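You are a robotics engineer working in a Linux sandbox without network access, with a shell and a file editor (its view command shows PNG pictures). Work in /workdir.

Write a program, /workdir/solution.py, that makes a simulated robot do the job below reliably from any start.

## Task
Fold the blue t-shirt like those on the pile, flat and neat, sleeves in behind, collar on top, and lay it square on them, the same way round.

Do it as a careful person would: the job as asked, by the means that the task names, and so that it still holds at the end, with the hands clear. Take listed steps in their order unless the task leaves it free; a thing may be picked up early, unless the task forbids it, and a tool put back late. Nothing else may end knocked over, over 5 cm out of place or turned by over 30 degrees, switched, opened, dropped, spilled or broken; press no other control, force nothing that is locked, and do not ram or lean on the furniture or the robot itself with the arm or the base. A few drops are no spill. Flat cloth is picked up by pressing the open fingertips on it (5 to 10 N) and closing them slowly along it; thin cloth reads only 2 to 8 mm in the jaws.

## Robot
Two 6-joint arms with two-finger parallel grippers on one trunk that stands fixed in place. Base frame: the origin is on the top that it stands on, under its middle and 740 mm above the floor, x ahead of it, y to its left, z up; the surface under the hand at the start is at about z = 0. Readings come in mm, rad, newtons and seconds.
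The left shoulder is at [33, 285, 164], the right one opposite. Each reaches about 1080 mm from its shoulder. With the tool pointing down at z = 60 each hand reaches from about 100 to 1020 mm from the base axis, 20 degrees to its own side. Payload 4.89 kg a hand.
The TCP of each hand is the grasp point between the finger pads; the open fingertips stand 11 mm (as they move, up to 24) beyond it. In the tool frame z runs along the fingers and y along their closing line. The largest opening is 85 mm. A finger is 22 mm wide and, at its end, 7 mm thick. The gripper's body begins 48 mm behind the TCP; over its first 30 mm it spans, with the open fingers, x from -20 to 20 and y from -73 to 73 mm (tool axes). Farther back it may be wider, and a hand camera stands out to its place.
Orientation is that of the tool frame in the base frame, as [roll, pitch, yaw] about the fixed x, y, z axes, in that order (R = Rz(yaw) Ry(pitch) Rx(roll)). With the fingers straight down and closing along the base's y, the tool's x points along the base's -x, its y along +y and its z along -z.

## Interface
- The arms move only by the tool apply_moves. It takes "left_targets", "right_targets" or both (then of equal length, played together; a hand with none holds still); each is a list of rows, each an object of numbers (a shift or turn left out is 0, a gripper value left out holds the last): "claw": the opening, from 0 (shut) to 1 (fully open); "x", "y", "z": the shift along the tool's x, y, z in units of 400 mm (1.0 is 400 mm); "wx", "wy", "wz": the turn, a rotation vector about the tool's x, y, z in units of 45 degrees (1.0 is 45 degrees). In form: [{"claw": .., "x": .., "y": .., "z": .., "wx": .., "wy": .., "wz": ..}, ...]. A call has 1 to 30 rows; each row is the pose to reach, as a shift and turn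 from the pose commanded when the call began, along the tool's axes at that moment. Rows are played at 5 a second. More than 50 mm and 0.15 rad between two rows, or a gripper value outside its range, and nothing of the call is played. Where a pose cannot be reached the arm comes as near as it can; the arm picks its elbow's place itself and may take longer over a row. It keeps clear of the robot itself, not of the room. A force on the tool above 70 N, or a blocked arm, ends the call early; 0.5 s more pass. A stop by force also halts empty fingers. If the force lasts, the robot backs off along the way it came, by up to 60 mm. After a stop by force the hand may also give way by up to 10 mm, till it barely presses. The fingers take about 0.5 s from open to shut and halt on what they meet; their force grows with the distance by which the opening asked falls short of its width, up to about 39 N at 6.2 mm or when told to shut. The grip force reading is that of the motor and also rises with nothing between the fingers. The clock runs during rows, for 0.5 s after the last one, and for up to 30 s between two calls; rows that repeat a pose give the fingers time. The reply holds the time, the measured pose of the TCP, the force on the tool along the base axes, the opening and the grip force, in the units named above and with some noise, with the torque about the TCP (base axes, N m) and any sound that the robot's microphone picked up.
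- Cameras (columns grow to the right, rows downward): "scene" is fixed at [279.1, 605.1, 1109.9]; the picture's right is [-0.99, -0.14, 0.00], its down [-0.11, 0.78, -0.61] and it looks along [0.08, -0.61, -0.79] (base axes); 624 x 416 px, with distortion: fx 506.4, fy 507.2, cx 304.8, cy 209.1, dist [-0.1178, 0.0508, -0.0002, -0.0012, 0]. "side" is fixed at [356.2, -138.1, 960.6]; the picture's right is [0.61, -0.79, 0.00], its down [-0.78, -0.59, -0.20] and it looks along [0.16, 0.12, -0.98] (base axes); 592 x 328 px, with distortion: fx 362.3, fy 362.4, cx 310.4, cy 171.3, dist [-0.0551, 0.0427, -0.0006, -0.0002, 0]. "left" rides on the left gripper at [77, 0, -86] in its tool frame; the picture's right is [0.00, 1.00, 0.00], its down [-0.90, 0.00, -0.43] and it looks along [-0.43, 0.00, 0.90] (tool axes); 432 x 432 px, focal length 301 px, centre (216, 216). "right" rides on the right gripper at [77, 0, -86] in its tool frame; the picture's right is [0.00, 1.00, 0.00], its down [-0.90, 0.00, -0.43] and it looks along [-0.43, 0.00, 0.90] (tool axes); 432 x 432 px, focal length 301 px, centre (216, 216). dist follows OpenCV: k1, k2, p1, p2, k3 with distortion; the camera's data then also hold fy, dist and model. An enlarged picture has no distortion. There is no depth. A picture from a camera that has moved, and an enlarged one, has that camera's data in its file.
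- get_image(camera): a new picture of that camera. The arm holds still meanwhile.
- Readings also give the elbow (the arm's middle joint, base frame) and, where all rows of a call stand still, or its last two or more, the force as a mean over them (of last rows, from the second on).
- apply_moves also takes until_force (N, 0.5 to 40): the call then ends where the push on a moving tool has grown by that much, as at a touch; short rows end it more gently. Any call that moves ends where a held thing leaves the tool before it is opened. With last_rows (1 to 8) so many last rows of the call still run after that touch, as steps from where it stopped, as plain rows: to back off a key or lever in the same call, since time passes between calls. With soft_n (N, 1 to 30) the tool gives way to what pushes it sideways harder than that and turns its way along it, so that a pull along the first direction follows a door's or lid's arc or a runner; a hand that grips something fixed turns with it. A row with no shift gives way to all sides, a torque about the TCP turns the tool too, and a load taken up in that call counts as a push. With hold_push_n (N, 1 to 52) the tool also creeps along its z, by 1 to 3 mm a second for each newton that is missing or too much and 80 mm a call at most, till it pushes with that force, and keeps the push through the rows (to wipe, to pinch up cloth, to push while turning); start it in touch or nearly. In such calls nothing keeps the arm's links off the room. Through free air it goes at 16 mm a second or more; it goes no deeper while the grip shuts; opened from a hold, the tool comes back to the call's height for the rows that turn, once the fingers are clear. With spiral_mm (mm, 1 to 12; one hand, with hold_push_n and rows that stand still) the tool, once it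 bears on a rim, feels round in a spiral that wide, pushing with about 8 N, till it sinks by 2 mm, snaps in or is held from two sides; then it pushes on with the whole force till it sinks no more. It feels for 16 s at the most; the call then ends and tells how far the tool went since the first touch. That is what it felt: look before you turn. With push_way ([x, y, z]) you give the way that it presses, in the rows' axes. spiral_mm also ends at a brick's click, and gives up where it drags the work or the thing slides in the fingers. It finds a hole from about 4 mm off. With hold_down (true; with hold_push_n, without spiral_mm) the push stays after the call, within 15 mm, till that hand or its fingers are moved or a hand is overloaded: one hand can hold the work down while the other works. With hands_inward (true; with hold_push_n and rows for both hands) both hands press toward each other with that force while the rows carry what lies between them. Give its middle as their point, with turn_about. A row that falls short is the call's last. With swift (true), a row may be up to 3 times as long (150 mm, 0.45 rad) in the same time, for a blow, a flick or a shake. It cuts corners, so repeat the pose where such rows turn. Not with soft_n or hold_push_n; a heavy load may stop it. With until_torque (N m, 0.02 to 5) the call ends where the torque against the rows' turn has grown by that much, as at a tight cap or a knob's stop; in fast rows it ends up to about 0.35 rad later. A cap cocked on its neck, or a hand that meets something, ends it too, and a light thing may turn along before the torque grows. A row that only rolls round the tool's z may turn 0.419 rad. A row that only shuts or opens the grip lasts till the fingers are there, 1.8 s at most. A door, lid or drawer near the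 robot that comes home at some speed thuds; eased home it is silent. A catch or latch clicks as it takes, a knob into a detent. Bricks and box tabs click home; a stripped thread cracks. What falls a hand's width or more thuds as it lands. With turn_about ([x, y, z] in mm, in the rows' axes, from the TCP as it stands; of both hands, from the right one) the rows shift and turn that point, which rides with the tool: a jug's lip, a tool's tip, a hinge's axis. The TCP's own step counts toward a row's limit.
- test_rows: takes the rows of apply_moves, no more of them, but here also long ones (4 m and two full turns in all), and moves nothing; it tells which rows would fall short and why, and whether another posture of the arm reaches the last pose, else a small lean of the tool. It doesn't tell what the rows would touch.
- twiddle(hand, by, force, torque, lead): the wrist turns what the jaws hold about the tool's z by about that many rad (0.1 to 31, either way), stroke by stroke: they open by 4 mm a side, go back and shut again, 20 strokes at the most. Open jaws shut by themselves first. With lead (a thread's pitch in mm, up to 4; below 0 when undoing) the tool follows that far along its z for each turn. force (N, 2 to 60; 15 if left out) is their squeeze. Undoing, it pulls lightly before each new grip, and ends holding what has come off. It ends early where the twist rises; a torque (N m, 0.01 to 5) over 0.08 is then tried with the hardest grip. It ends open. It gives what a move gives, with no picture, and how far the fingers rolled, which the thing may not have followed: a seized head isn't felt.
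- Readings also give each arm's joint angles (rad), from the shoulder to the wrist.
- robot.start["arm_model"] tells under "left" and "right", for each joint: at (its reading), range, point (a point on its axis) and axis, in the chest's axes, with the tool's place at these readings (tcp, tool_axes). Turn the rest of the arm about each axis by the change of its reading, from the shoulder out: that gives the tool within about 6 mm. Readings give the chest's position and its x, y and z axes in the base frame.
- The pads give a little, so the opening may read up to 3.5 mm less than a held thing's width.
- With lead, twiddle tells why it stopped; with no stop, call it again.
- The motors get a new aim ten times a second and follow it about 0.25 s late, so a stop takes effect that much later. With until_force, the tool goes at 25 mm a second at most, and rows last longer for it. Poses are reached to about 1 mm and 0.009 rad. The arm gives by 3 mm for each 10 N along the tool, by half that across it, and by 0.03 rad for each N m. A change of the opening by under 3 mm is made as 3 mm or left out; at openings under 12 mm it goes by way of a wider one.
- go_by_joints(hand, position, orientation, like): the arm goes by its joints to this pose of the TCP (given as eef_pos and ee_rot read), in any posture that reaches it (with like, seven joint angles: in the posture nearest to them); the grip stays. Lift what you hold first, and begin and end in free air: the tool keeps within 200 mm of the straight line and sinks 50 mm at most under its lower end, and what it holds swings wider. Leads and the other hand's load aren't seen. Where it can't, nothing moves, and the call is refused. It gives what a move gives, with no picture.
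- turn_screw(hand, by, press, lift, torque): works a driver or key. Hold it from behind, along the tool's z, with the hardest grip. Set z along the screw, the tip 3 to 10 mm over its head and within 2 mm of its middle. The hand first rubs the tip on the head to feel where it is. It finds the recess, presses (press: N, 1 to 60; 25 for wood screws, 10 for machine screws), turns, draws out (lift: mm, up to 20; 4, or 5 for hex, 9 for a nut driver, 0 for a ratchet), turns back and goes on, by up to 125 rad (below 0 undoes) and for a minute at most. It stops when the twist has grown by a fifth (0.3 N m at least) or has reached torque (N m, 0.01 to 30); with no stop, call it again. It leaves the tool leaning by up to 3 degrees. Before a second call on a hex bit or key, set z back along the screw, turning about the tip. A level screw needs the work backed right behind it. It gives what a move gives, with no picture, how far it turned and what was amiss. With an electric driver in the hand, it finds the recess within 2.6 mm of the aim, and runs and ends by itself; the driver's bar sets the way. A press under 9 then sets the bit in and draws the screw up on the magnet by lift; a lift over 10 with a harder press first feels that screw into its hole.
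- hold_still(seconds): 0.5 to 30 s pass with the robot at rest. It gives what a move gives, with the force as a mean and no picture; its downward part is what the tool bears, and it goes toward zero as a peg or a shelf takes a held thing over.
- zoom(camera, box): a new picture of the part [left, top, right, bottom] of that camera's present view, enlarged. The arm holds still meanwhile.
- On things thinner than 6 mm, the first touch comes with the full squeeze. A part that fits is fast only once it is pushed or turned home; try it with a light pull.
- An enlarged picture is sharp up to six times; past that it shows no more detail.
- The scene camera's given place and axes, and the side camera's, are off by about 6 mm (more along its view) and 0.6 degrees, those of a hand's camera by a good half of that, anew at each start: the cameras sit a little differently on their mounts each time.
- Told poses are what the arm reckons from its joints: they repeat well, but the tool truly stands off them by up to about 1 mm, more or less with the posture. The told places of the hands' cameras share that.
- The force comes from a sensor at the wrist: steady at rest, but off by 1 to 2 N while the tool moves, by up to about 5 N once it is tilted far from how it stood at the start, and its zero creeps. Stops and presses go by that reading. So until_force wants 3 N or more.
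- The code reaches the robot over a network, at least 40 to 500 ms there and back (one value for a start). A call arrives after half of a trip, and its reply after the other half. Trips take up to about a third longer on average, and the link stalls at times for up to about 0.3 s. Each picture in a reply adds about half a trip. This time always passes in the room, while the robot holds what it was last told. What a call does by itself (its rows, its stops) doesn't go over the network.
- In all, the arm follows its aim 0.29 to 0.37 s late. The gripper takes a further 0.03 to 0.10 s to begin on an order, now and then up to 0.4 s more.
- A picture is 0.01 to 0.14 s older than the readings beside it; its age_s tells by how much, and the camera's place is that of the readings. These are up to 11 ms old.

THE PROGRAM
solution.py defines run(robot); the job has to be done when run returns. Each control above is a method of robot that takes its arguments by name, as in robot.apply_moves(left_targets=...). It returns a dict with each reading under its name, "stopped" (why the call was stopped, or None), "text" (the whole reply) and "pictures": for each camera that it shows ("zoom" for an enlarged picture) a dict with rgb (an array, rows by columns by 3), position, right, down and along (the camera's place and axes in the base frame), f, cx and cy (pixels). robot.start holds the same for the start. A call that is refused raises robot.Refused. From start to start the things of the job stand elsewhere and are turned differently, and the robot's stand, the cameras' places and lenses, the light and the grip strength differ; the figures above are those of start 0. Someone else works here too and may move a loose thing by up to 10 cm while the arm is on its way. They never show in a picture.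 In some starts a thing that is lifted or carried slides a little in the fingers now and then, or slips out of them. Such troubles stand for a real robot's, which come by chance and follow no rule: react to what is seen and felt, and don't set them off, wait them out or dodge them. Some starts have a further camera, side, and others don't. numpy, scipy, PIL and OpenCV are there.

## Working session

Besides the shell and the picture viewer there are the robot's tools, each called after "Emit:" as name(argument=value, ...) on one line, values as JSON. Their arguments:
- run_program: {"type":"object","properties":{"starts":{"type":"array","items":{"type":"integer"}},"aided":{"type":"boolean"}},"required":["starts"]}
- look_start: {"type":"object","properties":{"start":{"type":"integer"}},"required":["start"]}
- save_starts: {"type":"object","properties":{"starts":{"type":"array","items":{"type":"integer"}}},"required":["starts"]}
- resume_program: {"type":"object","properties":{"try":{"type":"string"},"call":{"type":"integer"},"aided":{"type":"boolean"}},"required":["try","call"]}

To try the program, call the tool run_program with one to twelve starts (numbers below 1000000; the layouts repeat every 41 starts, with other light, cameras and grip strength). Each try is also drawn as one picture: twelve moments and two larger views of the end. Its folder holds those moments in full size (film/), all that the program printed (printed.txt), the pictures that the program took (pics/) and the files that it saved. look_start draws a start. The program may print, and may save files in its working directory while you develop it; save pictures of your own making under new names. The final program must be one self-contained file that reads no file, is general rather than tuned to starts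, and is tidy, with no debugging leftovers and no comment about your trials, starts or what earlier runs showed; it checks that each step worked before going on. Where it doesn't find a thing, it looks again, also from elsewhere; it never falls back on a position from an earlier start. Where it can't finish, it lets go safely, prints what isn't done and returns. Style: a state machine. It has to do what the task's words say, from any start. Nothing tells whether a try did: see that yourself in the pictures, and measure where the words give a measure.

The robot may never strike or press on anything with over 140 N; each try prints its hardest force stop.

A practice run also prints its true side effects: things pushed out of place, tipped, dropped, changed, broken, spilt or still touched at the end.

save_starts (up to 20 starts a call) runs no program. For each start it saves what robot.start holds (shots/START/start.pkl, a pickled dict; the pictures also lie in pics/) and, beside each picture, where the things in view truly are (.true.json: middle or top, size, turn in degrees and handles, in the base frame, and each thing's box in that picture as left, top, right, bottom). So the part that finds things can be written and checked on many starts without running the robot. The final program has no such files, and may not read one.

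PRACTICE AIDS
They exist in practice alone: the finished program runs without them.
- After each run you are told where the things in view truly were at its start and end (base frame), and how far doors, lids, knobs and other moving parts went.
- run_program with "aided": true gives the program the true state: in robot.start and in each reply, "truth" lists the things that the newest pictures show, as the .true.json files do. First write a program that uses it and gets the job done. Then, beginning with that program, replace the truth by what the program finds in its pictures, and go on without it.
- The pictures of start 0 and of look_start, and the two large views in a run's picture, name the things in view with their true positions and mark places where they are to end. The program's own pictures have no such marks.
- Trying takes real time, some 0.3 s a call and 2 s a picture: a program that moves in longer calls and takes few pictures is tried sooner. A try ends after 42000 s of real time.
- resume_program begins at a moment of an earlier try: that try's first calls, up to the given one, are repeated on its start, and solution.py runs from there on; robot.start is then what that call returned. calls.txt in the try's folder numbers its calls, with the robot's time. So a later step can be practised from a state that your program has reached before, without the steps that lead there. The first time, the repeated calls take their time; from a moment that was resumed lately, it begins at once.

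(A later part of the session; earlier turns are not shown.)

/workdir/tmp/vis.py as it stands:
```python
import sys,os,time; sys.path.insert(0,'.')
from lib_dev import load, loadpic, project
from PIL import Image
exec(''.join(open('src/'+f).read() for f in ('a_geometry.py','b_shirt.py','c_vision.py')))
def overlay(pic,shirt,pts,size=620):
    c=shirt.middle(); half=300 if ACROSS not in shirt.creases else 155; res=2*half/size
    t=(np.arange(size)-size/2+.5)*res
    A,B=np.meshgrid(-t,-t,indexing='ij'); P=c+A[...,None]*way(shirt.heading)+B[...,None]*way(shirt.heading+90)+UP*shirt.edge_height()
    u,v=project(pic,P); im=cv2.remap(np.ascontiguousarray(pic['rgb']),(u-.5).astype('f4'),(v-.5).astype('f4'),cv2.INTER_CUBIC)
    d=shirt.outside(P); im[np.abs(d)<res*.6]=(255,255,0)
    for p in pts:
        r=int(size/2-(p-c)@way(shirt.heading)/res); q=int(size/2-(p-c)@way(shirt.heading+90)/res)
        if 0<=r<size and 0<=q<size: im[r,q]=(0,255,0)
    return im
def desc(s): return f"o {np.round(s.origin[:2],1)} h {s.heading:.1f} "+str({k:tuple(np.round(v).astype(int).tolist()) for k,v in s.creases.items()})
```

```bash
cd /workdir && cat tmp/tp.py tmp/mock2.py tmp/marg.py; cat tmp/stages.py; nproc; free -g; df -h . | tail -1
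```

```text
import sys,os,time,pickle; sys.path.insert(0,'.')
from lib_dev import load
exec(''.join(open('src/'+f).read() for f in sorted(os.listdir('src')) if f[0] in 'abcdef'))
VARIANT=dict(release=1)
NAMES="base shoulder upper elbow fore w1 w2 w3 knuckle cam finger".split()
def labels(P,lowest=None,load=None):
    L=[]
    for h in 'LR':
        L+=[h+x for x in('far','near','axis','sing','twist')]+[f'{h}self:{a}-{b}' for a in NAMES[5:] for b in NAMES[:3]]+[f'{h}post:{a}' for a in NAMES[2:]]+[f'{h}floor:{a}' for a in NAMES[4:10]]
        if P.wall is not None: L+=[f'{h}wall:{a}' for a in NAMES[3:]]
    L+=[f'pair:{a}-{b}' for a in NAMES for b in NAMES]
    if lowest is not None: L+=['Llow','Rlow']
    if load is not None: L+=[f'load{i}-{h}{b}' for h in 'LR' for i in range(3) for b in NAMES[:3]]+[f'load{i}-post' for i in range(3)]
    return L
def layout(i):
    d,t=load(i); V={c:View(p) for c,p in d['pictures'].items()}
    sh=[x for x in t if x['name']=='blue t-shirt'][0]; pl=sorted([x for x in t if 'folded' in x['name']],key=lambda x:-x['centre'][2])
    oc=np.array(sh['own_corners']); hem=oc[:2].mean(0); shirt=Shirt(hem*[1,1,0],heading_of(np.array(sh['neck'])-hem),{})
    if pl: hd=pl[0]['yaw']+90; pile=Shirt(np.array(pl[0]['centre'])*[1,1,0]-way(hd)*338,hd,USUAL_CREASES,62.)
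    else:
        if i==7: V={c:View(p) for c,p in load(48)[0]['pictures'].items()}
        pile=Chart(V.values(),55.).search(shirt_folded(*PACKET,top=62.))[1]
    P=Planner(d); P.wall=find_wall([V['left'],V['right']]); P.pile=pile
    return d,P,shirt,pile
def show(P,h,name):
    t0=time.time(); p=P.handling(h.tracks,h.give,h.sway,load=h.load)
    m=P.margins(p.path,load=h.load); r,c=np.unravel_index(m.argmin(),m.shape)
    a=p.path[1:-3]
    print(f"   {name} cost {p.cost:5.0f} margin {p.margin:4.0f} {labels(P,load=h.load)[c]}@{r}/{len(m)} s {p.senses} roll0 {np.round(a[0,:,3])} rollmax {np.round(np.abs(a[:,:,3]).max(0))} pitchmax {np.round((a[:,:,4]*p.senses).max(0))} end roll {np.round(a[-1,:,3])} pitch {np.round(a[-1,:,4]*p.senses)} {time.time()-t0:.1f}s",flush=True)
    return p
def steps(shirt,pile):
    sides=sorted((1,-1),key=lambda s:-length(shirt.at(200,100*s)))
    strip=replace(shirt,creases={1:(94,94),-1:(94,94)})
    packet=replace(shirt_folded(*PACKET),heading=shirt.heading+180,origin=shirt.at(2*(COLLAR_U-224)-25,0))
    return dict(far=side_fold(shirt,sides[0],93),near=side_fold(shirt,sides[1],93),cross=cross_fold(strip,224),stack=stacking(packet,packet.at(436,0),pile))
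if __name__=='__main__':
  for i in ([int(a) for a in sys.argv[1:]] or range(41)):
    d,P,shirt,pile=layout(i); print(i,np.round(shirt.middle()[:2]),round(shirt.heading),'pile',np.round(pile.middle()[:2]),round(wrap(pile.heading)))
    for n,h in steps(shirt,pile).items(): show(P,h,n)
"""Kinematic mock with synthetic pictures: python3 tmp/mock2.py start..."""
import sys
ARGS=sys.argv[1:]
__name__='x'
exec(open('tmp/tp.py').read())
VARIANT=dict(release=1)
class Mock:
    class Refused(Exception): pass
    def __init__(s,i):
        d,s.P,s.shirt,s.pile=layout(i); s.start=d; s.cur={k:v for k,v in d.items() if k!='pictures'}; s.calls=0; s.rows=0; s.on_pile=None; s.worst=(99,'')
    def apply_moves(s,**kw):
        s.calls+=1; path=[]
        for h in HANDS:
            p=np.array(s.cur[h+'_eef_pos']); R=Rotation.from_euler('xyz',s.cur[h+'_ee_rot']); rows=kw[h+'_targets']; assert 1<=len(rows)<=30
            W=[(p,R)]+[(p+R.apply([r[k]*400 for k in 'xyz']),R*Rotation.from_rotvec([r['w'+k]*math.pi/4 for k in 'xyz'])) for r in rows]
            for a,b in zip(W,W[1:]):
                assert np.linalg.norm(a[0]-b[0])<=50 and (a[1].inv()*b[1]).magnitude()<=.15,('step',np.linalg.norm(a[0]-b[0]),(a[1].inv()*b[1]).magnitude())
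            path.append([np.append(q+24*Q.as_matrix()[:,2],Rotation.from_matrix(Q.as_matrix()@TOOL_DOWN.T).as_euler('xyz',degrees=True)) for q,Q in W])
            s.cur[h+'_eef_pos']=list(W[-1][0]); s.cur[h+'_ee_rot']=list(W[-1][1].as_euler('xyz')); s.cur[h+'_opening']=max(rows[-1]['claw']*85,4)
        s.rows+=len(rows)
        m=s.P.margins(np.array(path).transpose(1,0,2))[1:]; r,c=np.unravel_index(m.argmin(),m.shape)
        if m.min()<s.worst[0]: s.worst=(round(m.min()),labels(s.P)[c],s.calls)
        return dict(s.cur,stopped=None)
    def get_image(s,camera):
        s.calls+=1
        pic=dict(s.start['pictures'][camera])
        if camera in HANDS:
            p=np.array(s.cur[camera+'_eef_pos']); R=Rotation.from_euler('xyz',s.cur[camera+'_ee_rot'])
            pic.update(position=p+R.apply([77,0,-86]),right=R.apply([0,1,0]),down=R.apply([-.902,0,-.431]),along=R.apply([-.431,0,.902]))
        v=View(pic,np.array([3,-4,5,.3,-.4,.5])); v.rays=v.sights@v.axes; v.slopes=v.sights; rgb=np.zeros(pic['rgb'].shape,np.uint8); rgb[:]=(160,115,88)
        for sh,z in ((s.shirt,5.),(s.pile,54.)):
            if sh is None: continue
            P=v.position+v.rays*(z-v.position[2])/np.minimum(v.rays[...,2:],-.05)
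            rgb[sh.outside(P)<0]=(62,64,135)
            if ACROSS in sh.creases:
                P=v.position+v.rays*(z+8-v.position[2])/np.minimum(v.rays[...,2:],-.05)
                a,b=sh.local(P); rgb[((a-302)/22)**2+(b/45)**2<1]=(235,225,225)
        if camera in HANDS: rgb[(v.slopes[...,1]>.15)&(np.abs(v.slopes[...,0])>.36)]=(40,36,36)
        pic['rgb']=rgb
        return dict(s.cur,pictures={camera:pic})
H=Job.handle
def handle(job,h):
    t0=time.time(); ok=H(job,h); m=job.body.robot; c=dict(m.shirt.creases)
    if ok:
        if h.load: m.shirt=None
        elif len(c)==2: m.shirt=replace(shirt_folded(*PACKET),heading=m.shirt.heading+180,origin=m.shirt.at(425,0))
        else: c[int(np.sign(m.shirt.local(h.tracks[1,0,:3])[1]))]=(93.,93.); m.shirt=replace(m.shirt,creases=c)
    return ok
Job.handle=handle
for i in ([int(a) for a in ARGS] or range(41)):
    m=Mock(i); t0=time.time(); j=Job(m); j.run()
    print(i,'calls',m.calls,'rows',m.rows,'worst',m.worst,j.body.mounts.get('left',np.zeros(1)).round(1),j.body.mounts.get('right',np.zeros(1)).round(1),'top',j.pile and round(j.pile.top,1),f'{time.time()-t0:.0f}s',flush=True)
import sys
ARGS=sys.argv[1:]
__name__='x'
exec(open('tmp/tp.py').read())
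def rep(i,L,R,n=6,note=''):
    d,P,shirt,pile=layout(i)
    m=P.margins(np.array([[L,R]],float))[0]; lab=labels(P)
    print(i,note,[(lab[k],int(round(m[k]))) for k in np.argsort(m)[:n]])
if not ARGS:
  rep(7,[152,212,17,3,0,-25],[100,-101,7,0,0,155],note='stuck high')
  rep(7,[152,212,7,3,0,-25],[100,-101,7,0,0,155],note='goal')
  rep(24,[93,65,7,0,0,-176],[203,-232,16,1,0,-176],note='stuck high')
  rep(24,[93,65,7,0,0,-176],[203,-232,7,1,0,-176],note='goal')
  rep(2,[342,-168,132,-9,-27,98],[482,-140,136,9,-26,100],note='short')
  rep(37,[460,-203,32,-1,37,-95],[323,-183,31,1,-38,85],note='short')
  rep(37,[254,-91,260,-12,-49,102],[402,-51,259,16,-52,107],note='short')
  rep(4,[425,-202,23,-7,37,-95],[279,-187,40,2,-30,85],note='short')
  rep(4,[425,-202,23,-7,37,-95],[280,-190,22,2,-30,85],note='goal')
  rep(7,[-7,-50,268,-2,31,-68],[-157,-107,267,5,26,-70],note='blocked')
  rep(19,[25,-56,260,0,-28,109],[-121,-109,257,-10,-23,109],note='blocked')
"""stages.py run_glob...: top views of the inspections and the end, one row a try"""
import sys,glob,re,json
ARGS=sys.argv[1:]
exec(open('tmp/vis.py').read())
def pictures(run):
    files=[f for f in sorted(glob.glob(run+'/pics/*.png')) if '/000_' not in f]
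    txt=open(run+'/printed.txt').read().splitlines()
    out=[];k=0;state=None;last=None
    for l in txt:
        if l.startswith('== '): state=l[3:]
        if re.match(r'\s+\[\d+\] look',l):
            if k<len(files): out.append([state,files[k],None]); k+=1
        m=re.match(r'\s+(shirt|pile) o \[(.*?)\] h (\S+) (\{.*?\})',l)
        if m and out:
            top=float(l.split('top ')[1]) if 'top ' in l else 0.
            out[-1][2]=Shirt(np.append(np.array(m[2].split(),float),0),float(m[3]),eval(m[4]),top)
    return out
def ortho(pic,c,heading,half,z,size):
    res=2*half/size; t=(np.arange(size)-size/2+.5)*res
    A,B=np.meshgrid(-t,-t,indexing='ij'); P=c*[1,1,0]+A[...,None]*way(heading)+B[...,None]*way(heading+90)+UP*z
    u,v=project(pic,P); im=cv2.remap(np.ascontiguousarray(pic['rgb']),(u-.5).astype('f4'),(v-.5).astype('f4'),cv2.INTER_CUBIC)
    return (255*(im/255.)**.75).astype(np.uint8),P,res
if __name__=='__main__':
    rows=[];S=440
    for run in sorted(r for a in ARGS for r in glob.glob('runs/'+a)):
        L=pictures(run); tiles=[]
        pile=[s for st,f,s in L if s is not None and s.top][-1]
        for st,f,s in L:
            if st=='inspect' and s is not None and s.creases:
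                im,P,res=ortho(loadpic(f),s.middle(),s.heading,150 if ACROSS in s.creases else 260,s.edge_height(),S)
            elif st=='verify':
                s=pile; im,P,res=ortho(loadpic(f),s.middle(),s.heading,150,78,S)
            else: continue
            im[(np.abs(s.outside(P))<res*.5)&((np.indices((S,S)).sum(0)//4)%2==0)]=(255,255,0)
            cv2.putText(im,run[5:]+' '+f.split('/')[-1][:3],(4,14),0,.45,(255,255,255),1); tiles.append(im)
        tiles=tiles[-4:]; rows.append(np.hstack(tiles+[np.zeros((S,S,3),np.uint8)]*(4-len(tiles))))
    Image.fromarray(np.vstack(rows)).save('tmp/m1.png')
2
               total        used        free      shared  buff/cache   available
Mem:               3           0           3           0           0           3
Swap:              0           0           0
/dev/vda        252G  1.7G   80G   3% /
```

```bash
cd /workdir && cat tmp/fitprobe.py tmp/fp3.py; cat exp/e12.py; cat lib_dev.py; ls runs | tail -30
```

```text
import sys,re,collections
__name__='x'
exec(open('tmp/tp.py').read())
def dataset():
    D=[]
    for s in (0,1,3):
        out,st=pickle.load(open(f'runs/020_start{s}/probe.pkl','rb')); P=Planner(st)
        for o in out:
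            m=re.search(r'row 1: (.*?); short by (\S+) mm and (\S+) rad',o['text'])
            why,f='ok',1.
            if m:
                why=m[1][:38]; f=1-(float(m[2])/170 if o['shift'].any() else float(m[3])/1.2)
            sh=np.linspace(0,max(f,0),12)[:,None]; k=o['k']
            ax=Rotation.from_rotvec(sh*o['turn']).as_matrix()@o['axes'][k]
            path=np.tile(o['stance'],(12,1,1)); path[:,k]=np.hstack([o['tcp'][k]+sh*o['shift']+24*ax[:,:,2],Rotation.from_matrix(ax@TOOL_DOWN.T).as_euler("xyz",degrees=True)])
            D.append(dict(why=why,path=path,P=P,k=k,open=o['opening'][0],f=f,rot=not o['shift'].any(),st=st))
    return D
if len(sys.argv)==1:
    D=dataset(); lab=labels(D[0]['P']); R=collections.defaultdict(list)
    for d in D:
        m=d['P'].margins(d['path'])
        if d['why']=='ok': m=m[-1]; c=m.argmin()
        else:
            m=m[-1]; key='pair' if 'other' in d['why'] else ('self','post') if 'body' in d['why'] else ('far','near','axis','sing','twist')
            idx=[i for i,l in enumerate(lab) if (l.startswith(key) if key=='pair' else l[1:].startswith(key) and l[0]=='LR'[d['k']])]; c=idx[m[idx].argmin()]
        l=lab[c]; l='pair:'+'-'.join(sorted(l[5:].split('-'))) if l.startswith('pair') else l[1:]
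        R[d['why'],l].append(m[c])
    for k in sorted(R): print(k,len(R[k]),np.percentile(R[k],[0,10,50,90,100]).round())
import sys; sys.argv.append('x')
exec(open('tmp/fitprobe.py').read())
np.set_printoptions(precision=0,suppress=True,linewidth=200)
D=[d for d in dataset() if d['why']=='ok' or 'meet' in d['why']]
def frames(arm,pose):
    L,m=arm.solve(pose[None]); L=L[0]; tcp,ax=tool_frames(pose)
    base=arm.base; normal=unit(L[1,1]-L[1,0]); elbow=L[4,0]; wrist=L[4,1]; mid=L[5,1]; flange=L[6,1]
    return np.array([base,normal,L[2,0],L[2,1],elbow,wrist,mid,flange,unit(flange-mid),tcp,ax[:,0],ax[:,1],ax[:,2]]),m[0,1]
F=np.array([[frames(d['P'].arms[k],d['path'][-1,k])[0] for k in (d['k'],1-d['k'])] for d in D])
near=np.array([frames(d['P'].arms[d['k']],d['path'][-1,d['k']])[1] for d in D])
kind=np.array([0 if d['why']=='ok' else 1 if 'other' in d['why'] else 2 for d in D]); op=np.array([d['open'] for d in D])
keep=(near>42)&np.array([d['f']>0.02 for d in D]); F,kind,op=F[keep],kind[keep],op[keep]
init=dict(base=[15,62],shoulder=[38,153,62],upper=[50],elbow=[10,140,62],fore=[42],w1=[-25,0,42],w2=[-20,5,41],w3=[-20,-100,38],knuckle=[-72,30,22,0.2],cam=[80,-88,45,-115,20],box=[-45,-110,-45,-125,15],finger=[-50,10,14,.3],post=[0,80,-200,22],plate=[-70,50,75,30],foot=[45])
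names=list(init); x0=np.concatenate([init[n] for n in names]).astype(float); cut=np.cumsum([len(init[n]) for n in names])[:-1]
def unpack(x): return dict(zip(names,np.split(x,cut)))
def links(p,f):
    base,n,sh,kn,el,wr,mid,fl,ah,tcp,x,y,z=f.transpose(1,0,2); o=op[:,None]
    ky=p['knuckle'][1]+p['knuckle'][3]*o
    L=[(base-110*UP,base+p['base'][0]*UP),(base+p['shoulder'][0]*n,base+p['shoulder'][1]*n),(sh,kn),(el+p['elbow'][0]*n,el+p['elbow'][1]*n),(el,wr),
       (wr+p['w1'][0]*n,mid+p['w1'][1]*n),(mid+p['w2'][0]*ah,fl+p['w2'][1]*ah),(fl+p['w3'][0]*z,tcp+p['w3'][1]*z),
       (tcp+p['knuckle'][0]*z-ky*y,tcp+p['knuckle'][0]*z+ky*y)]+[(tcp+c[0]*x+c[1]*z,tcp+c[2]*x+c[3]*z) for c in (p['cam'],p['box'])]+[(tcp+p['finger'][0]*z+s*o/2*y,tcp+p['finger'][1]*z+s*o/2*y) for s in (1,-1)]
    R=np.array([p['base'][1],p['shoulder'][2],p['upper'][0],p['elbow'][2],p['fore'][0],p['w1'][2],p['w2'][2],p['w3'][2],p['knuckle'][2],p['cam'][4],p['box'][4],p['finger'][2],p['finger'][2]])
    return np.stack([np.stack(l,-2) for l in L],-3),R
N="base shoulder upper elbow fore w1 w2 w3 knuckle cam box f1 f2".split()
def gaps(x,full=False):
    p=unpack(x); A,R=links(p,F[:,0]); B,_=links(p,F[:,1])
    post=np.array([[[p['post'][0],0,80],[p['post'][2],0,900]],[[p['plate'][0],0,p['plate'][2]],[p['plate'][1],0,p['plate'][2]]],[[0,0,0],[0,0,20.]]]); pr=np.array([p['post'][3],p['plate'][3],p['foot'][0]])
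    pair=link_gaps(A,R,B,R); body=np.concatenate([link_gaps(A[:,5:],R[5:],A[:,:3],R[:3]),link_gaps(A[:,2:],R[2:],post,pr),link_gaps(A[:,8:],R[8:],A[:,3:5],R[3:5])],-1)
    return (pair,body) if full else (pair.min(-1),body.min(-1))
def res(x):
    pair,body=gaps(x); g=np.where(kind==1,pair,body)-3; o=np.where(kind==1,body,pair)
    r=np.where(kind==0,np.minimum(np.minimum(pair,body),0),np.where(g>0,2*g,g))
    return np.concatenate([r,np.where(kind>0,np.minimum(o,0),0),(x-x0)*0.15])
x=least_squares(res,x0,loss='soft_l1',f_scale=5,diff_step=None,max_nfev=25).x
np.set_printoptions(precision=1)
for k,v in unpack(x).items(): print(k,v)
pair,body=gaps(x,True); R=collections.defaultdict(list)
lp=['-'.join(sorted((a,b))) for a in N for b in N]; lb=[f'self {a}-{b}' for a in N[5:] for b in N[:3]]+[f'{b}-{a}' for a in N[2:] for b in('post','plate','foot')]+[f'self {a}-{b}' for a in N[8:] for b in N[3:5]]
for i in range(len(kind)):
    g,l=(pair[i],lp) if kind[i]==1 else (body[i],lb) if kind[i]==2 else (np.append(pair[i],body[i]),lp+lb)
    if kind[i] or g.min()<0: R[kind[i],l[g.argmin()]].append(g.min())
for k in sorted(R): print(k,len(R[k]),np.percentile(R[k],[0,10,50,90,100]).round())
STANCES=[[[350.5, 123.0, 158.4, 0.0, -19.0, 177.6], [342.0, -181.0, 95.0, 0.0, -19.0, 177.6]], [[521.2, -27.9, 157.4, -2.4, 20.1, 267.7], [367.3, -21.4, 157.4, -2.4, -21.6, 87.4]], [[514.9, -175.9, 95.0, 0.4, 32.4, 267.5], [361.0, -169.3, 95.0, -0.7, -32.7, 87.5]], [[517.3, -142.4, 157.1, -0.2, 12.7, -92.4], [361.5, -135.8, 157.1, -0.2, -15.4, 87.6]], [[515.9, -176.4, 95.0, -0.9, 13.9, -92.4], [360.0, -169.7, 95.0, -1.0, -13.9, 87.5]], [[342.2, -331.6, 143.7, -0.3, 5.5, -2.0], [336.8, -487.5, 143.7, 0.5, -5.9, 178.0]], [[204.6, 44.8, 147.4, 0.0, -11.9, 189.6], [305.5, -246.5, 95.0, 0.0, -11.9, 189.6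]], [[461.8, -1.5, 154.7, -0.0, 16.9, 279.5], [310.0, -27.2, 154.7, -0.5, -17.6, 99.7]], [[498.3, -217.0, 95.0, 7.8, 31.9, 278.4], [346.4, -242.6, 95.0, -0.5, -36.1, 99.6]], [[327.4, -388.5, 159.9, -1.9, 5.8, -24.0], [264.0, -531.0, 159.9, 1.3, -7.7, 156.1]], [[420.9, -238.9, 267.9, -1.1, 11.7, -54.8], [293.3, -328.7, 267.9, 0.1, -14.4, 125.1]], [[486.6, -142.3, 205.3, -0.1, 13.6, -80.4], [332.8, -168.4, 205.3, 0.0, -13.9, 99.6]], [[154.6, 137.6, 95.0, 0.0, 0.0, 174.5], [212.8, -173.5, 95.0, 0.0, 0.0, 174.5]], [[463.2, 202.1, 95.0, -8.2, 0.0, 269.0], [310.0, 217.0, 95.0, -8.3, -0.0, 84.4]], [[424.3, -199.0, 95.0, -7.0, 37.1, 265.1], [271.0, -184.1, 95.0, 7.0, -32.1, 85.3]], [[396.6, -327.1, 267.6, -4.6, 4.9, -17.7], [348.8, -475.6, 267.6, -0.0, -13.9, 162.2]], [[422.1, -383.5, 143.7, -3.9, 1.5, -14.9], [381.7, -534.1, 143.7, -0.0, -5.0, 165.0]], [[406.8, -379.4, 159.9, -3.5, 2.4, -14.9], [366.4, -530.1, 159.9, -0.0, -6.3, 165.0]], [[381.2, 106.5, 109.2, 0.0, 35.6, 335.2], [183.6, -137.2, 95.0, 0.0, -35.6, 155.2]], [[426.6, 72.7, 129.3, 9.0, -11.8, 65.8], [286.8, 137.2, 129.3, -6.6, -12.5, 65.0]], [[460.5, 146.1, 95.0, 12.8, -3.3, 66.9], [320.6, 210.6, 95.0, -3.7, -3.8, 65.2]], [[319.5, -161.8, 136.7, -13.0, 14.4, -114.5], [177.9, -96.4, 136.7, -1.1, 13.2, -113.7]], [[139.4, -140.2, 267.8, -8.3, 16.1, -89.6], [-16.6, -140.5, 267.8, 3.8, 14.5, -90.1]], [[19.4, -270.0, 95.5, -19.4, -10.2, -69.7], [-127.2, -323.4, 95.5, -10.0, -17.2, -69.6]], [[441.7, 19.6, 97.0, -0.0, -8.0, 132.8], [165.0, -129.0, 95.0, 0.0, -8.0, 132.8]], [[365.2, -108.9, 157.4, 9.0, -17.0, 43.7], [260.6, 4.0, 157.4, -4.5, -23.5, 42.4]], [[504.5, 20.1, 95.0, 15.2, -3.1, 46.3], [399.8, 133.0, 95.0, 0.3, -11.9, 40.4]], [[-8.2, -109.7, 201.9, -7.9, -18.5, 119.0], [-143.9, -186.7, 201.9, -32.6, -20.8, 117.5]],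 [[258.1, -209.6, 95.0, 15.5, -10.8, 45.0], [152.0, -95.2, 95.0, 3.3, -14.3, 42.5]], [[241.1, -225.3, 95.0, 19.0, -13.9, 46.0], [135.1, -110.8, 95.0, 6.6, -13.9, 42.5]], [[250.6, 79.8, 157.4, 0.0, -21.4, 184.4], [262.0, -224.2, 95.0, 0.1, -21.4, 184.4]], [[397.7, 160.4, 95.0, -7.0, 2.5, 274.4], [244.2, 148.7, 95.0, -5.5, -4.9, 94.3]], [[431.9, -287.1, 95.0, 0.7, 6.9, 274.4], [278.3, -298.8, 95.0, -0.5, -5.1, 95.3]], [[318.9, -304.3, 189.4, -0.0, 8.8, -28.0], [245.7, -442.0, 189.4, -1.9, -12.7, 151.9]], [[425.7, -193.7, 95.0, -0.0, 13.9, -85.6], [270.2, -205.6, 95.0, -0.1, -13.9, 94.3]], [[402.7, -348.8, 95.0, -0.1, -0.0, -28.0], [329.5, -486.6, 95.0, -0.2, -0.0, 152.0]], [[435.6, 95.8, 97.0, 0.0, -8.0, 184.4], [379.9, -213.4, 95.0, 0.0, -8.0, 184.4]], [[439.2, -183.1, 98.9, -0.2, 30.8, 274.4], [285.6, -194.9, 98.9, 1.3, -28.0, 94.6]], [[417.2, 104.8, 115.9, -1.0, 7.9, 274.4], [263.6, 93.1, 115.9, -1.6, -14.0, 94.4]], [[378.2, -234.5, 268.0, -0.2, 14.0, -39.5], [279.0, -354.9, 268.0, -0.3, -13.0, 140.7]], [[424.2, -162.8, 268.0, -0.0, 13.9, -72.5], [275.5, -209.8, 268.0, -0.1, -13.7, 107.6]], [[385.0, -349.0, 95.0, -0.2, 0.0, 0.0], [385.0, -505.0, 95.0, 0.2, -0.0, 180.1]], [[72.5, 227.4, 107.2, -5.2, -2.0, 187.2], [196.1, -63.5, 95.0, -0.0, -2.4, 187.1]], [[396.3, 45.9, 139.6, 8.0, -26.4, 97.8], [243.4, 26.8, 139.6, -5.0, -25.3, 97.0]], [[379.8, 176.7, 154.7, 9.3, -18.9, 97.2], [227.0, 157.5, 154.7, -4.1, -17.0, 97.3]], [[118.0, -127.0, 189.4, 5.3, 16.1, -9.9], [91.1, -280.6, 189.4, 8.6, 0.7, 168.2]], [[341.1, -3.2, 268.0, 0.2, 14.1, -62.9], [202.2, -74.2, 268.0, -0.0, -14.4, 117.0]], [[27.1, -68.1, 268.0, 9.2, 24.0, -11.8], [-4.6, -220.9, 268.0, -4.1, -38.4, 166.3]], [[299.6, 162.3, 157.0, 0.0, -16.6, 174.3], [289.8, -142.3, 95.0, 0.0, -16.6, 174.3]], [[507.4, 218.8, 95.0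, -7.0, 0.0, 271.9], [354.2, 234.2, 95.0, -10.1, -0.0, 84.2]], [[471.9, -134.8, 98.9, -0.9, 31.0, 264.3], [318.7, -119.4, 98.9, 0.2, -31.1, 84.4]], [[393.8, -218.4, 268.0, -0.2, 13.1, -39.7], [294.1, -338.4, 268.0, -0.3, -13.0, 140.1]], [[432.0, -166.2, 268.0, -0.2, 13.4, -60.7], [296.0, -242.6, 268.0, -0.2, -13.9, 119.3]], [[308.8, -347.5, 143.7, -1.3, 7.3, 2.1], [314.2, -503.4, 143.7, 1.0, -6.8, 181.5]], [[229.7, 102.9, 140.9, 0.5, 28.6, 410.6], [430.1, -132.2, 95.0, -0.0, -28.5, 230.6]], [[525.2, -24.2, 95.0, 0.0, 38.0, 320.6], [427.5, -143.2, 95.0, -4.6, -26.9, 139.0]], [[511.7, -13.1, 95.0, 0.0, 32.8, 320.6], [414.0, -132.2, 95.0, -1.6, -29.0, 140.0]], [[489.6, -245.8, 268.0, 0.4, 16.8, 54.4], [616.6, -336.5, 268.0, -1.2, -10.3, 234.4]], [[466.4, 25.4, 268.0, 0.0, 13.9, -39.4], [367.4, -95.1, 268.0, -0.0, -13.9, 140.6]], [[484.9, -289.8, 175.3, -0.9, 15.3, 62.0], [622.6, -363.1, 175.3, -1.3, -1.3, 241.9]], [[216.9, 58.6, 148.5, 0.7, 26.2, 407.4], [412.4, -177.9, 95.0, -0.0, -26.1, 227.4]], [[395.7, 41.2, 157.4, 0.0, 20.7, 317.4], [291.5, -72.2, 157.4, 0.1, -20.7, 137.4]], [[482.9, -38.9, 114.6, 0.0, 29.4, 317.4], [378.7, -152.3, 114.6, 0.0, -29.4, 137.4]], [[504.6, -57.5, 95.0, -0.0, 13.9, -42.6], [399.1, -172.4, 95.0, 0.0, -13.9, 137.4]], [[363.6, -354.0, 189.4, -0.4, 11.0, 20.0], [417.0, -500.5, 189.4, 0.1, -7.6, 200.0]], [[481.0, -311.3, 95.0, -0.1, 0.1, 20.0], [534.3, -457.9, 95.0, 0.2, 0.1, 200.0]], [[367.0, 126.7, 97.0, 0.1, 38.0, 331.2], [151.4, -101.7, 95.0, -0.1, -38.0, 151.2]], [[450.5, 168.7, 95.0, 27.1, 0.0, 67.6], [315.5, 242.8, 95.0, 9.6, -0.0, 57.9]], [[287.4, -128.4, 114.6, 8.0, -28.6, 62.0], [152.4, -54.2, 114.6, -5.1, -28.4, 61.6]], [[-27.5, -159.8, 175.3, -3.6, -7.8, 120.1], [-162.6, -237.9, 175.3, -31.9, -9.2, 118.7]], [[296.2, -114.4, 169.7, 8.7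, -16.8, 61.9], [159.5, -39.3, 169.7, -3.3, -12.2, 61.0]], [[0.7, -209.7, 109.7, -3.6, 4.3, 120.5], [-134.4, -287.8, 109.7, -30.8, -1.2, 119.4]]]
import pickle
def choose(key): return dict(release=1)
def run(robot):
    job=Job(robot); P=job.planner; b=job.body; rng=np.random.default_rng(int(robot.start["left_eef_pos"][0]*10)); out=[]
    P.SELF_GAP=40.
    for a in P.arms: a.shortest+=45
    todo=[np.array(s) for s in STANCES]; part=int(rng.integers(1000))
    for s in [todo[i] for i in rng.permutation(len(todo))[:36]]:
        try:
            s=P.bend(s[None],np.array([20.,20.,10.,8.,8.,8.]),lowest=80.).path[0]
            job.travel(s,float(rng.choice([0,0,40])))
        except Setback as e:
            print("skip",e); continue
        s=b.stance(); tcp,axes=b.frames(); n=0
        base=P.margins(s[None])[0]
        for _ in range(400):
            k=int(rng.integers(2)); shift=np.zeros(3); turn=np.zeros(3)
            if rng.random()<0.65: shift=unit(rng.normal(size=3)*(1,1,.5))*170
            else: turn=unit(rng.normal(size=3))*1.2
            sh=np.linspace(0,1,8)[:,None]
            ax=Rotation.from_rotvec(sh*turn).as_matrix()@axes[k]
            path=np.tile(s,(8,1,1)); path[:,k]=np.hstack([tcp[k]+sh*shift+24*ax[:,:,2],Rotation.from_matrix(ax@TOOL_DOWN.T).as_euler("xyz",degrees=True)])
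            if P.margins(path).min()>-35 and rng.random()<0.93: continue
            row=dict(zip(("x","y","z","wx","wy","wz"),np.append(shift@axes[k]/400,turn@axes[k]/(math.pi/4)).tolist()))
            try: txt=robot.test_rows(**{HANDS[k]+"_targets":[row]})["text"]
            except robot.Refused as e: txt="refused "+str(e)
            out.append(dict(stance=s,tcp=tcp,axes=axes,k=k,shift=shift,turn=turn,text=txt,opening=b.read("opening"),q=b.read("joint angles")))
            n+=1
            if n>=22: break
        pickle.dump((out,{k:v for k,v in robot.start.items() if k!="pictures"}),open("probe.pkl","wb"))
    print("done",len(out))
import json,pickle,numpy as np,cv2,glob
from PIL import Image
def load(i):
    d=pickle.load(open(f'shots/{i}/start.pkl','rb'))
    th={}
    for c in d['pictures']:
        for t in json.load(open(f'shots/{i}/pics/000_{c}.true.json'))['things']:
            t.pop('box',None); th[(t['name'],tuple(t['centre']))]=t
    return d,list(th.values())
def project(p,P):
    P=np.asarray(P,float); q=P-np.array(p['position'])
    z=q@np.array(p['along']); x=q@np.array(p['right'])/z; y=q@np.array(p['down'])/z
    r2=x*x+y*y
    if p.get('dist') is not None:
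        k1,k2,p1,p2,k3=p['dist']; s=1+k1*r2+k2*r2**2+k3*r2**3
        x,y=x*s+2*p1*x*y+p2*(r2+2*x*x), y*s+p1*(r2+2*y*y)+2*p2*x*y
    u=p['f']*x+p['cx']; v=p.get('fy',p['f'])*y+p['cy']
    bad=(z<=0)|(r2>2)
    return np.where(bad,-9,u),np.where(bad,-9,v)
def ortho(p,z=0,xr=(-300,1100),yr=(-900,900),res=3):
    xs=np.arange(xr[1],xr[0],-res); ys=np.arange(yr[1],yr[0],-res)
    X,Y=np.meshgrid(xs,ys,indexing='ij')
    u,v=project(p,np.stack([X,Y,np.full(X.shape,z)],-1))
    return cv2.remap(np.ascontiguousarray(p['rgb']),u.astype('f4'),v.astype('f4'),cv2.INTER_LINEAR)
def loadpic(path):
    p=json.load(open(path[:-4]+'.json')); p['rgb']=np.array(Image.open(path).convert('RGB')); return p
def ortho_frame(p,origin,ang,z,ur,vr,res=1.):
    """image with u up, v to the left"""
    a=np.radians(ang); U=np.array([np.cos(a),np.sin(a)]); V=np.array([-np.sin(a),np.cos(a)])
    us=np.arange(ur[1],ur[0],-res); vs=np.arange(vr[1],vr[0],-res)
    A,B=np.meshgrid(us,vs,indexing='ij')
    P=np.array(origin)[:2]+A[...,None]*U+B[...,None]*V
    u,v=project(p,np.concatenate([P,np.full(A.shape+(1,),z)],-1))
    return cv2.remap(np.ascontiguousarray(p['rgb']),u.astype('f4'),v.astype('f4'),cv2.INTER_CUBIC)
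def grid(im,ur,vr,res,step=50,col=(255,255,0)):
    im=im.copy(); o=im.copy()
    for u in range(int(np.ceil(ur[0]/step))*step,int(ur[1]),step):
        r=int((ur[1]-u)/res); cv2.line(o,(0,r),(im.shape[1],r),col,1); cv2.putText(im,str(u),(2,r-2),0,0.4,col,1); cv2.putText(o,str(u),(2,r-2),0,0.4,col,1)
    for v in range(int(np.ceil(vr[0]/step))*step,int(vr[1]),step):
        c=int((vr[1]-v)/res); cv2.line(o,(c,0),(c,im.shape[0]),col,1); cv2.putText(im,str(v),(c+2,12),0,0.4,col,1); cv2.putText(o,str(v),(c+2,12),0,0.4,col,1)
    return cv2.addWeighted(im,0.75,o,0.25,0)
006_start0
007_start0
008_start0
009_start0
010_start0
011_start0
012_start0
013_start0
014_start0
015_start0
016_start0
017_start0
018_start1
018_start11
018_start3
019_start0
019_start19
019_start2
019_start24
019_start27
019_start32
019_start37
019_start4
019_start5
019_start6
019_start7
019_start9
020_start0
020_start1
020_start3
```

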